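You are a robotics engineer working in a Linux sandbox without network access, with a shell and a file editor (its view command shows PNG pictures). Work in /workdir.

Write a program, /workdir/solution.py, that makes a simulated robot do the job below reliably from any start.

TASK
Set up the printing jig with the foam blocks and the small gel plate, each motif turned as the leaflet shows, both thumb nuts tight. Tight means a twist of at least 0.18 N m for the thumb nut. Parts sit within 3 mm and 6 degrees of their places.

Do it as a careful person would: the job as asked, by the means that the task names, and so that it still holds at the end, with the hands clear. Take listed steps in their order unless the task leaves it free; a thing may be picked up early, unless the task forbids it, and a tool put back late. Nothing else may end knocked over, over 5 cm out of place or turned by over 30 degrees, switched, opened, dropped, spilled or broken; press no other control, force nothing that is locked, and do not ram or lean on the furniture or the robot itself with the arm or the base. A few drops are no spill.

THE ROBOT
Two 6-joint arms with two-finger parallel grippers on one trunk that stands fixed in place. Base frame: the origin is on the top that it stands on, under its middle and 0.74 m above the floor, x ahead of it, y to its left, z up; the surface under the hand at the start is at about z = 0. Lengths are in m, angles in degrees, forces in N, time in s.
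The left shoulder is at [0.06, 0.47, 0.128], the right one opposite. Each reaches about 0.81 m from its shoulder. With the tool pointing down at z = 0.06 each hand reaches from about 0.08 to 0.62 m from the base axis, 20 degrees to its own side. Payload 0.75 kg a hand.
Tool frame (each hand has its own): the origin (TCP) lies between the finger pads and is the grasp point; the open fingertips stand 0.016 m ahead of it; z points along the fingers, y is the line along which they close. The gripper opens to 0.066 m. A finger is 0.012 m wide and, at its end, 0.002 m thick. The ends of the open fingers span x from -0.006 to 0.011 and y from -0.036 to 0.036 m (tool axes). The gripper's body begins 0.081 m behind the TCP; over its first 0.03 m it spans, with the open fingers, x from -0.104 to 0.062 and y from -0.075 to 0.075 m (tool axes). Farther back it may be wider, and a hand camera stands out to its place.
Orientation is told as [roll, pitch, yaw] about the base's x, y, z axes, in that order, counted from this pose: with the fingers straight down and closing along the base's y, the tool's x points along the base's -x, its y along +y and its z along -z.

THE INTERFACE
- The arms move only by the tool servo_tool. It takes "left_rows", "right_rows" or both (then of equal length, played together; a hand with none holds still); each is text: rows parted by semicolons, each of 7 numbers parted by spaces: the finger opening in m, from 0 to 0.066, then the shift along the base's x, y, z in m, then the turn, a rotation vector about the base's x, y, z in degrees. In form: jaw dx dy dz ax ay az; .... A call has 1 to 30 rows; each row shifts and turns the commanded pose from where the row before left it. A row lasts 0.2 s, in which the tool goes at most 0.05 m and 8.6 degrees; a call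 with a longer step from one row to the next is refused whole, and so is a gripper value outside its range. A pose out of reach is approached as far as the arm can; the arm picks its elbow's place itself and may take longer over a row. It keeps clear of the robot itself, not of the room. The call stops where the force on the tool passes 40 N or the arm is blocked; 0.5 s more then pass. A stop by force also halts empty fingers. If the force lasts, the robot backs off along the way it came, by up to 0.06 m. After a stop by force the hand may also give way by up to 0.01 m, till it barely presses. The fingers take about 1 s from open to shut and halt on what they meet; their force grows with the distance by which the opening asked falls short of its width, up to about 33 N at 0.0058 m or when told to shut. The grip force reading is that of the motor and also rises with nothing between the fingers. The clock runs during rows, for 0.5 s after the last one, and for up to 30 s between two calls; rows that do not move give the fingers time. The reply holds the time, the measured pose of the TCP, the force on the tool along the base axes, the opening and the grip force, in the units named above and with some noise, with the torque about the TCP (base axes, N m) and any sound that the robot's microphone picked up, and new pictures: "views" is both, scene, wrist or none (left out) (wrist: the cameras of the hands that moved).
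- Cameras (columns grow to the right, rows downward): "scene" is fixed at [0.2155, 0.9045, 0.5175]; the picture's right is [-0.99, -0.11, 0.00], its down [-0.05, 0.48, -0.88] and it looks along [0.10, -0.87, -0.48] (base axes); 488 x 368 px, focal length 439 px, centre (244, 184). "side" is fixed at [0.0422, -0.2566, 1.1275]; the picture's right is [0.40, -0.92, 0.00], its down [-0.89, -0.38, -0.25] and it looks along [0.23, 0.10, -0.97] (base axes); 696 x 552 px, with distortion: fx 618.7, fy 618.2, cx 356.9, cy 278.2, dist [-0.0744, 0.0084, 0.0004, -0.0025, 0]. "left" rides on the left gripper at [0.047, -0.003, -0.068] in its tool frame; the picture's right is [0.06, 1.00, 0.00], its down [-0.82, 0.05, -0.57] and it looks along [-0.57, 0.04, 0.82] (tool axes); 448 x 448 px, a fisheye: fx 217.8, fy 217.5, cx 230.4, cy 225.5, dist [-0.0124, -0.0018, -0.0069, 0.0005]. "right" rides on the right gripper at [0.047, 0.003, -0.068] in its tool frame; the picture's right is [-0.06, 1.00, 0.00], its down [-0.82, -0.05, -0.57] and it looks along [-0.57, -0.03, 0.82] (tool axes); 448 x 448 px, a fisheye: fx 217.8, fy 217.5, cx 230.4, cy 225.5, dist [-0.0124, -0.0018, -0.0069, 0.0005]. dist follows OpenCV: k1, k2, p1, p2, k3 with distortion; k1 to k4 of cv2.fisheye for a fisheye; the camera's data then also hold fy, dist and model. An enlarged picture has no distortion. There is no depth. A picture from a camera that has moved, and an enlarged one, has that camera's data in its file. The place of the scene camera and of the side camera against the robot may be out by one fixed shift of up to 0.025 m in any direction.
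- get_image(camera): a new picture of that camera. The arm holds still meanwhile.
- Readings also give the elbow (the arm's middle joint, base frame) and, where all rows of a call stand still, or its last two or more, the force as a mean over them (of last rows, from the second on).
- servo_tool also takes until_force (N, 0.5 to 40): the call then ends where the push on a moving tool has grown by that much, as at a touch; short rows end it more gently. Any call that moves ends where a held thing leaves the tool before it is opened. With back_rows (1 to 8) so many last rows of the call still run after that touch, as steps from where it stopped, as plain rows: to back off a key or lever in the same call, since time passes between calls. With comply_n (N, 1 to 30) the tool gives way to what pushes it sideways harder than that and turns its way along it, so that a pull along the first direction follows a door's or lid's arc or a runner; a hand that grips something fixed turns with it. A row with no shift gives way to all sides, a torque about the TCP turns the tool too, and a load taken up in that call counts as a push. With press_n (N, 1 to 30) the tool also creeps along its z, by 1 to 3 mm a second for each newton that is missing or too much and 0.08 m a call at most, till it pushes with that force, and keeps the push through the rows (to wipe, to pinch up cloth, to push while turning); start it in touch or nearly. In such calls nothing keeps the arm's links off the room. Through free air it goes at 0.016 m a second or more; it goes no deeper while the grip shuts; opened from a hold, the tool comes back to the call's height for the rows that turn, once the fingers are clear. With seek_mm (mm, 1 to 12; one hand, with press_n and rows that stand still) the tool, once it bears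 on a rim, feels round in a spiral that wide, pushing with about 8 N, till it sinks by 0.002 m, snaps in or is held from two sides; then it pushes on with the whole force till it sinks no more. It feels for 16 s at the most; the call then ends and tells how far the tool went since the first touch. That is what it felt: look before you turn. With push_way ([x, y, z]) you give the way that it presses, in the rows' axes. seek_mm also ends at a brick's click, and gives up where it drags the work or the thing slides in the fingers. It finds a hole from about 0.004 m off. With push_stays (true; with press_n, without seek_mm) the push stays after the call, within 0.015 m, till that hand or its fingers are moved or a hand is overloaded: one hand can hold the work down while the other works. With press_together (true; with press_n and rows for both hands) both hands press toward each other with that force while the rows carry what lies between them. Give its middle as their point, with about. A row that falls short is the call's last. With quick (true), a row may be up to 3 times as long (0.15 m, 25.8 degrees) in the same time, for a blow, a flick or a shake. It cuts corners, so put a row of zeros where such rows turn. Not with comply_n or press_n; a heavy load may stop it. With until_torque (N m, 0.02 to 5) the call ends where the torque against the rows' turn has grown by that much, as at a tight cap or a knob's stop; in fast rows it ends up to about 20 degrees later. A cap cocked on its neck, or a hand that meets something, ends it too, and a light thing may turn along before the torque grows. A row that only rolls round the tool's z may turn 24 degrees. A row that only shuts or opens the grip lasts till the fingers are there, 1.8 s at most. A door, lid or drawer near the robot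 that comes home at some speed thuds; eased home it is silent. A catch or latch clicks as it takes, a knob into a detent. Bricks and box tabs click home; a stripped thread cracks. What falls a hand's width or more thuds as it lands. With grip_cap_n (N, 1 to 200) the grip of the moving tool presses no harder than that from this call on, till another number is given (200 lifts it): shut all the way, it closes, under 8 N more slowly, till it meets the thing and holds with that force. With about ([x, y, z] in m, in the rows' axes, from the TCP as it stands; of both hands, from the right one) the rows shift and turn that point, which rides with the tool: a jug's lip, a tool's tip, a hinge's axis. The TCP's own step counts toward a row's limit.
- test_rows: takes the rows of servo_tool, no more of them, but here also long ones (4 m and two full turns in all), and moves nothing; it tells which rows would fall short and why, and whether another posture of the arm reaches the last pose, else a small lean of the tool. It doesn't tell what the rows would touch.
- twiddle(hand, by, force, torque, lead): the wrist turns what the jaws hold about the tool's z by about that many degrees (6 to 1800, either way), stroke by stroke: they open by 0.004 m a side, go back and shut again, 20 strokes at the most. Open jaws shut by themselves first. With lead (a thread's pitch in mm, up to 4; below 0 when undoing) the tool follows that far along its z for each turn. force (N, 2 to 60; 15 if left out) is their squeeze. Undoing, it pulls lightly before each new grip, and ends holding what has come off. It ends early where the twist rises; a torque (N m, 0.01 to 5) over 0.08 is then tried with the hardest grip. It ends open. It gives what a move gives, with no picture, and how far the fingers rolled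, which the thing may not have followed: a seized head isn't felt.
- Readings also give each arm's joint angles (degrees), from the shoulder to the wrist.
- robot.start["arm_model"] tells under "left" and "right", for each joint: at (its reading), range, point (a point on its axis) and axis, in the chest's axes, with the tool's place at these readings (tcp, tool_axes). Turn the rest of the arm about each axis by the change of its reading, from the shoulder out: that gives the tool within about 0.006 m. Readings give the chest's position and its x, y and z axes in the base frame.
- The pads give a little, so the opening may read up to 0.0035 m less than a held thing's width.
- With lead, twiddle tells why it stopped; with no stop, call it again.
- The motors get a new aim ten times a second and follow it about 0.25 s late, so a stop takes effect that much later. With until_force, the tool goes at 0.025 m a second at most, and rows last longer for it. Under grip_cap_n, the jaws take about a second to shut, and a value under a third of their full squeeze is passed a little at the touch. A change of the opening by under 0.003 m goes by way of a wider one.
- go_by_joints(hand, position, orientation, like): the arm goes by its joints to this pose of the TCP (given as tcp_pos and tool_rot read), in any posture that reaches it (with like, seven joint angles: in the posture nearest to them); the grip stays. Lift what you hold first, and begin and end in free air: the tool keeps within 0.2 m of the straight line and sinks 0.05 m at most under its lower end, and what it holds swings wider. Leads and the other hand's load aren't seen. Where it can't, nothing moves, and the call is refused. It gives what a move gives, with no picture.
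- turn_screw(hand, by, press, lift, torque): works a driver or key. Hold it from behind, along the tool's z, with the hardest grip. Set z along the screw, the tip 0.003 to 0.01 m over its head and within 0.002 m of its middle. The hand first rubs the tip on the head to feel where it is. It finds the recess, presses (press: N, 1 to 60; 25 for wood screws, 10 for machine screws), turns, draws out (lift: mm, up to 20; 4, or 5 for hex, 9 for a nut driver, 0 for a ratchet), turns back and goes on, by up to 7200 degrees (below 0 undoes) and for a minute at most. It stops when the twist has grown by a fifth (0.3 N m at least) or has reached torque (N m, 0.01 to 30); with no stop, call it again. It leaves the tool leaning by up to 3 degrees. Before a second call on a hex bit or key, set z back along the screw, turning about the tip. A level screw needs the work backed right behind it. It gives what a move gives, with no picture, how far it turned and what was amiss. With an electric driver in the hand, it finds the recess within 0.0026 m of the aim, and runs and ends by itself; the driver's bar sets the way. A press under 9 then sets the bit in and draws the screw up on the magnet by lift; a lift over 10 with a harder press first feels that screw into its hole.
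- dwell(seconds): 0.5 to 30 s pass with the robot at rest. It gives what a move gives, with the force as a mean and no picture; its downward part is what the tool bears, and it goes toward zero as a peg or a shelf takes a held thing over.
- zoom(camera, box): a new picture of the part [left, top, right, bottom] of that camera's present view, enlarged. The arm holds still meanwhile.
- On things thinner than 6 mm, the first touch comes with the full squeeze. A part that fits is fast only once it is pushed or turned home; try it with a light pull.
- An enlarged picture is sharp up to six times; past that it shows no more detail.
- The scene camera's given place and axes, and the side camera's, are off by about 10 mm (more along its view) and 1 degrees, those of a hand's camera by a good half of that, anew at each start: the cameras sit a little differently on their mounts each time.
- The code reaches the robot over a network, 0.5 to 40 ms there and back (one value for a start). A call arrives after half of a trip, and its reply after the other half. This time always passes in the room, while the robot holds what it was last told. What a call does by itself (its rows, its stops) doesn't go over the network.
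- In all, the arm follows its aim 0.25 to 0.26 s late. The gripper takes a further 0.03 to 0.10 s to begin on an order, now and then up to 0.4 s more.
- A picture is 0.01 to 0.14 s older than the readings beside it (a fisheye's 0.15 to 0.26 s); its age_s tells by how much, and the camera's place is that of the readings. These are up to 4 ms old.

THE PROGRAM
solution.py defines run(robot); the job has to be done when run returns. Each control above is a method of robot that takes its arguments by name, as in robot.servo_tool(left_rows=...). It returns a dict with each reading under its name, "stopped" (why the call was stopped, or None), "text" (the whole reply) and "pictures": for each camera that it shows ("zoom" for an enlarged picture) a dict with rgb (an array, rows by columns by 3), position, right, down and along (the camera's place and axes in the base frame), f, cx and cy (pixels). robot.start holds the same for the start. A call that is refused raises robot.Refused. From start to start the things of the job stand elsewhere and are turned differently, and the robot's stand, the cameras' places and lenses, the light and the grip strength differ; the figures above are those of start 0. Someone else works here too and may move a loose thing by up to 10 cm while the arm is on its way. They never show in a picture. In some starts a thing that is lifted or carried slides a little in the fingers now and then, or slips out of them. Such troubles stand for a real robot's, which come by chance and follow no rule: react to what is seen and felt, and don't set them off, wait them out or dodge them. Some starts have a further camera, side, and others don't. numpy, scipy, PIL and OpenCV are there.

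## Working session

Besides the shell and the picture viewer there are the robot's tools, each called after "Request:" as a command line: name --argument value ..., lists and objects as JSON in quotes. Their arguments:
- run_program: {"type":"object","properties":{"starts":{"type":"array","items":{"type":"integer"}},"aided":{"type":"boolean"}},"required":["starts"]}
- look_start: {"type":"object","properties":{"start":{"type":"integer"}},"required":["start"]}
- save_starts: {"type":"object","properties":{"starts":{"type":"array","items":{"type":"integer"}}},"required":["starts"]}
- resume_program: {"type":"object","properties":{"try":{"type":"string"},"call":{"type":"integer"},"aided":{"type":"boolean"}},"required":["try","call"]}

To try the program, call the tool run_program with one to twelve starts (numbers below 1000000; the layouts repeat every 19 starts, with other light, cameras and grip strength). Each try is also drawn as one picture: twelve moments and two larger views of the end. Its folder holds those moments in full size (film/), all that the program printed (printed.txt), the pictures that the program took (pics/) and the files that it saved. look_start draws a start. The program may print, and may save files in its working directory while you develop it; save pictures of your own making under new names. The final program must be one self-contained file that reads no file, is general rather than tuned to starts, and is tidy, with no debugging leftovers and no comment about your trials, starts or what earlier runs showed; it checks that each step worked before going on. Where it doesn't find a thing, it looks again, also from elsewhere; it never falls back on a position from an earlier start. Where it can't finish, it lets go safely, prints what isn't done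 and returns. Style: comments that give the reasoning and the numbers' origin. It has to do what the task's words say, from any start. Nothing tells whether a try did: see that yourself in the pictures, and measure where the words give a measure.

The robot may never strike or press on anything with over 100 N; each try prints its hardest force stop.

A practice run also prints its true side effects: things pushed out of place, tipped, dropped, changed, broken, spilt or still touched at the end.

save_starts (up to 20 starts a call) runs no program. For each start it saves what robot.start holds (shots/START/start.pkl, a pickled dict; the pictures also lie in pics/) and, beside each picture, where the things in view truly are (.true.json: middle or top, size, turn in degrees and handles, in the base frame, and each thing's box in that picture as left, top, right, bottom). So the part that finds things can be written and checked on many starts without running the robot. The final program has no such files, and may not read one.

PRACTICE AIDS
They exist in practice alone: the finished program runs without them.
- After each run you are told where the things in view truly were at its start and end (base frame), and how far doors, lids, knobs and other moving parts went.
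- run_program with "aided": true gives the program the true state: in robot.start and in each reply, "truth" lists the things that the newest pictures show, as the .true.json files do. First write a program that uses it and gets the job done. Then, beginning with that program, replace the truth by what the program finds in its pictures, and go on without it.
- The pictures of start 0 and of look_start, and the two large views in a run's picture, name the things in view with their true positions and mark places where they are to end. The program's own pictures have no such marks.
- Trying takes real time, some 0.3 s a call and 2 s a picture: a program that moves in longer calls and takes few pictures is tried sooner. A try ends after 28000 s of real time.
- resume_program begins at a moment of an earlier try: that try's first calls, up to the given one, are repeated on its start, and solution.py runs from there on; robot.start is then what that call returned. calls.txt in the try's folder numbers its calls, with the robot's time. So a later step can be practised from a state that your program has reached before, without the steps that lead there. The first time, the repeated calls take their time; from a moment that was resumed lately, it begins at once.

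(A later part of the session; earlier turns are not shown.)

View /workdir/dev/sheet068a.png

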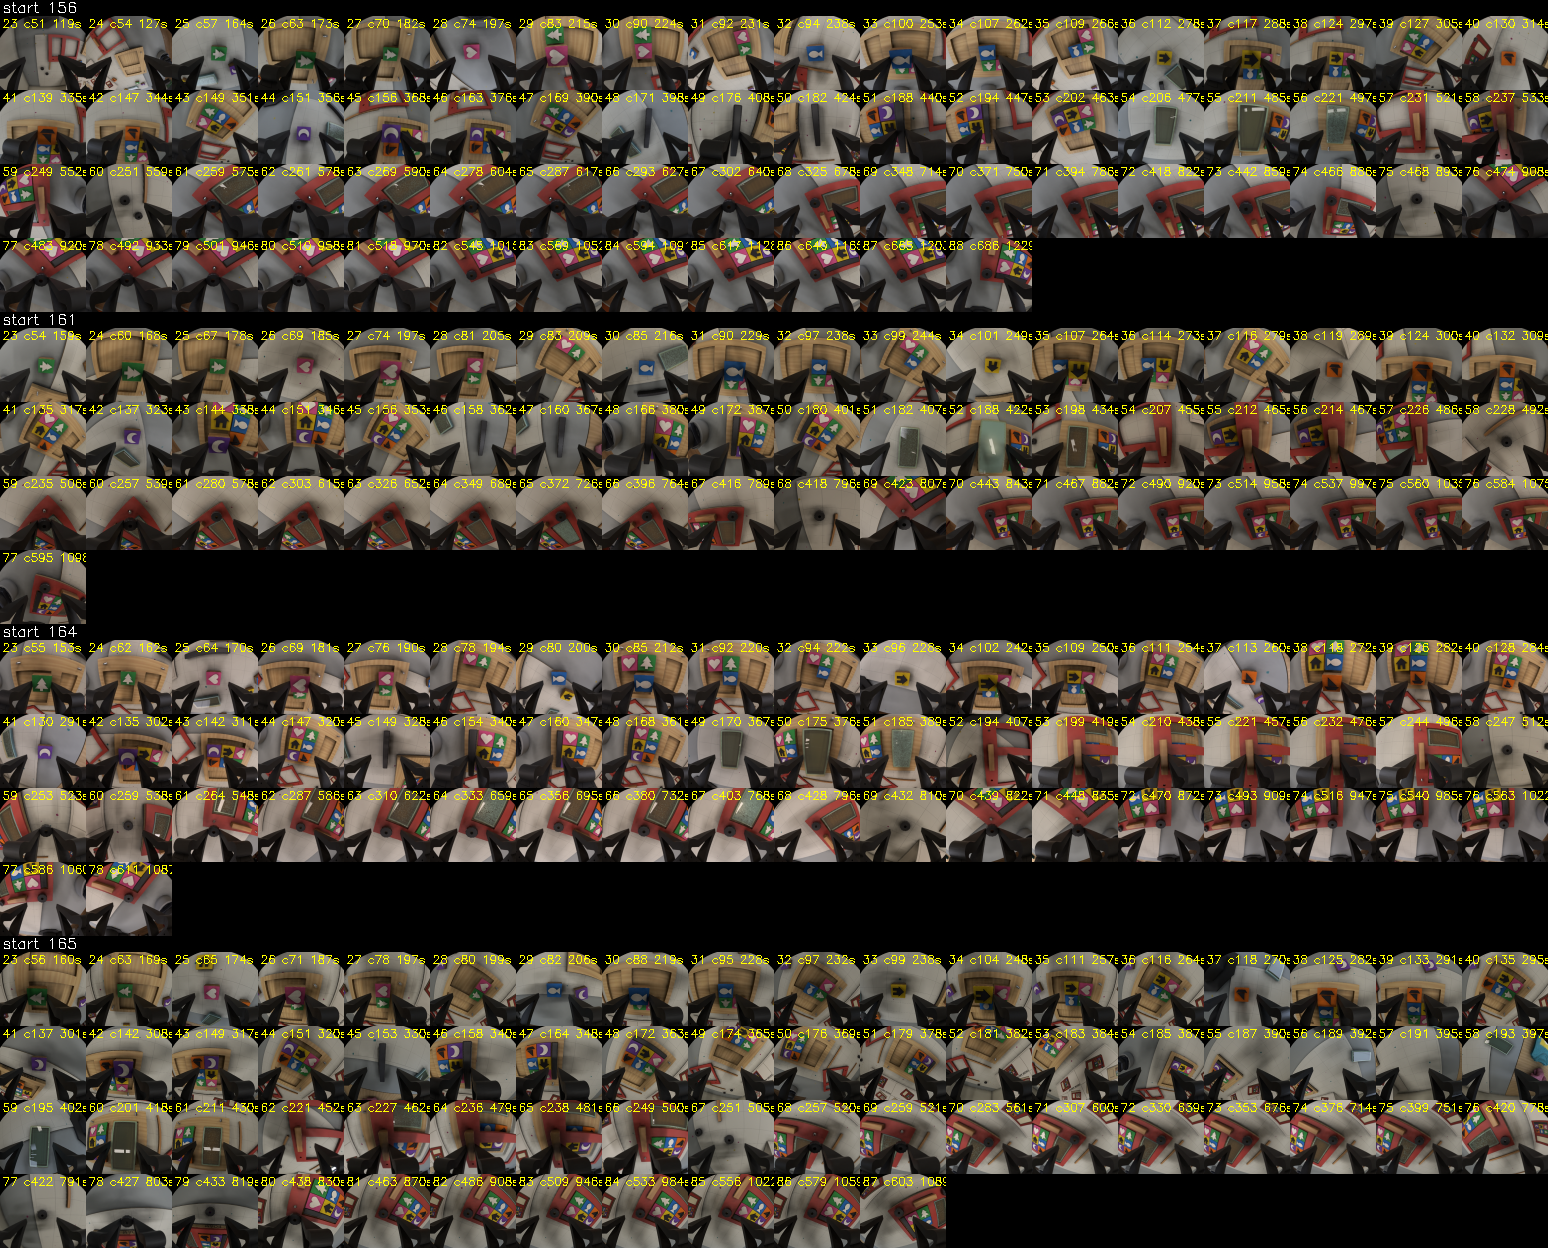

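View /workdir/dev/sheet068b.png

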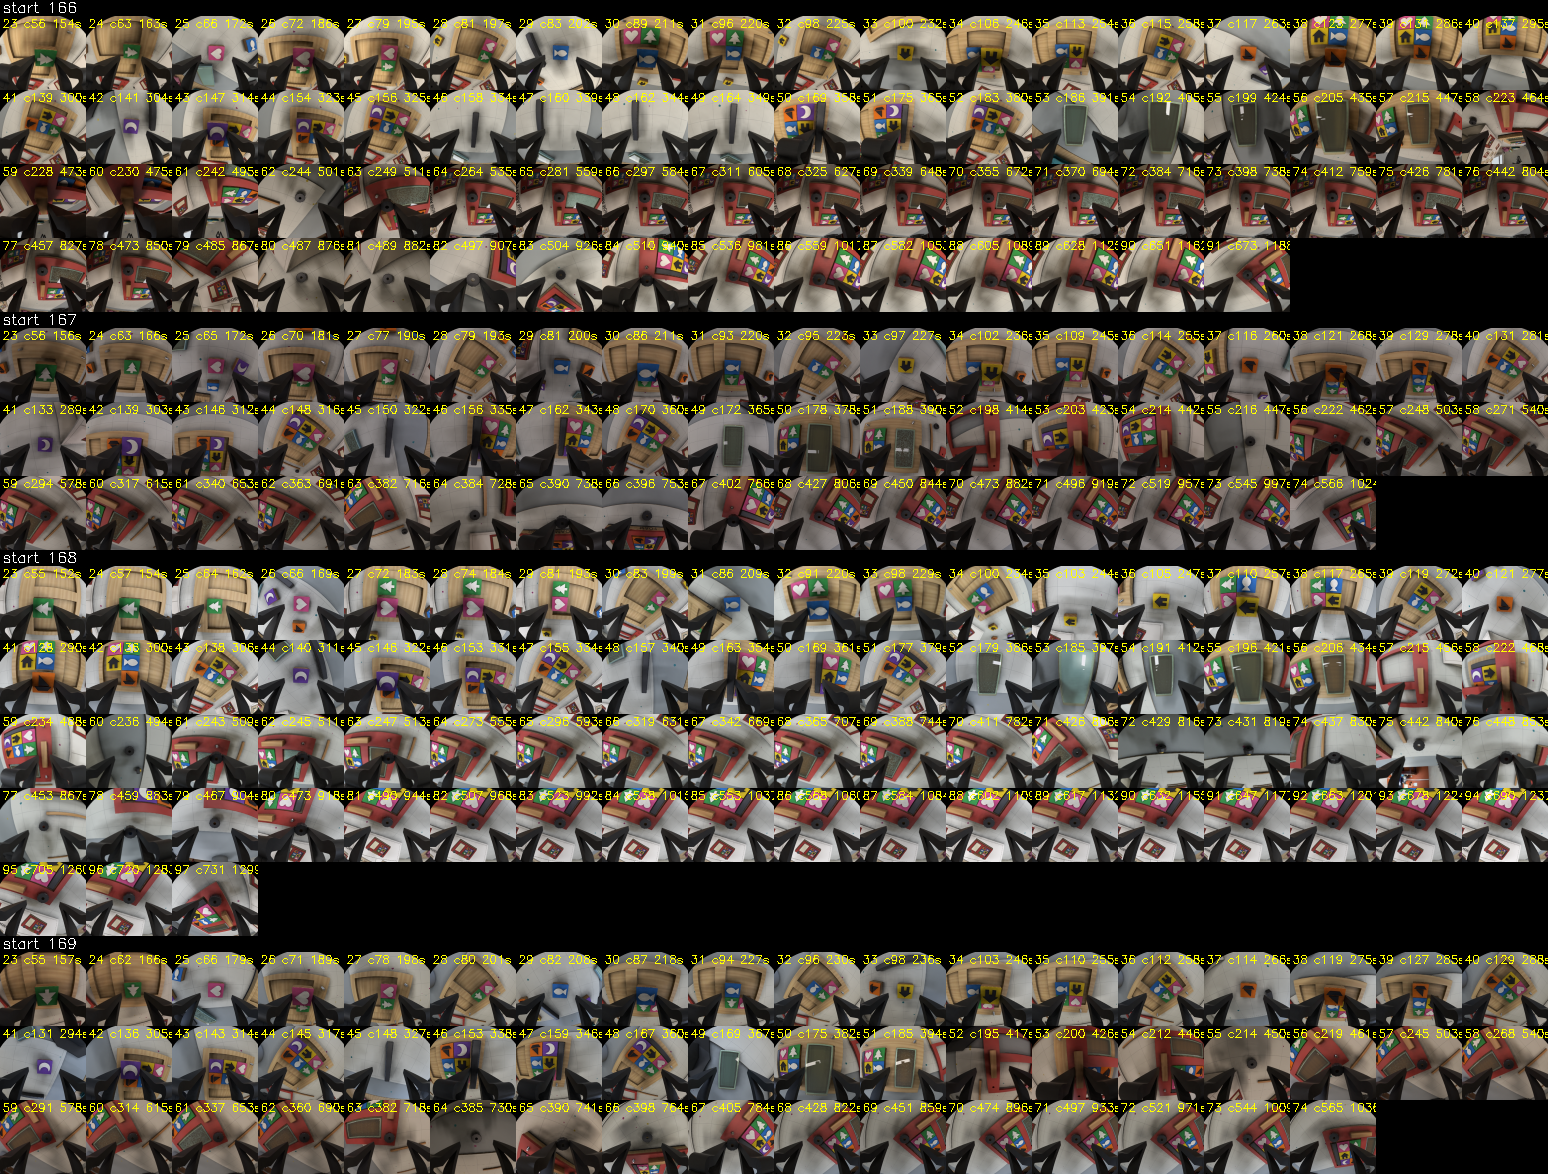

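View /workdir/dev/sheet068c.png

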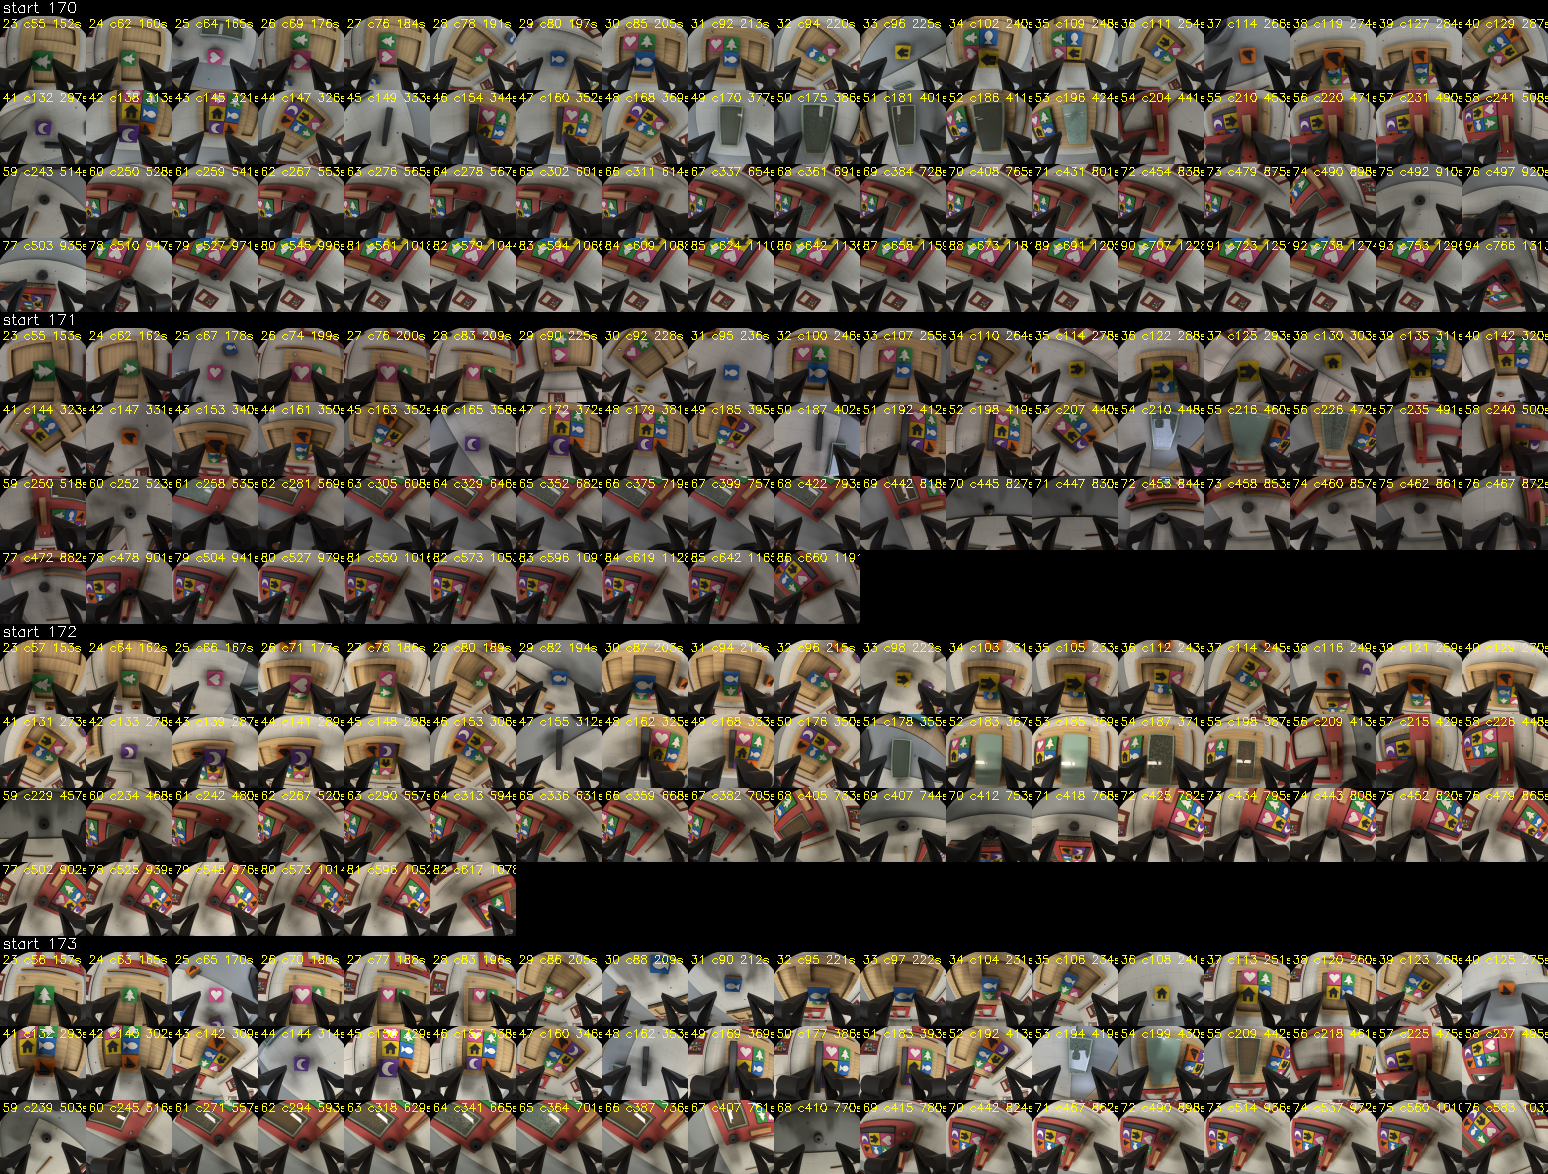

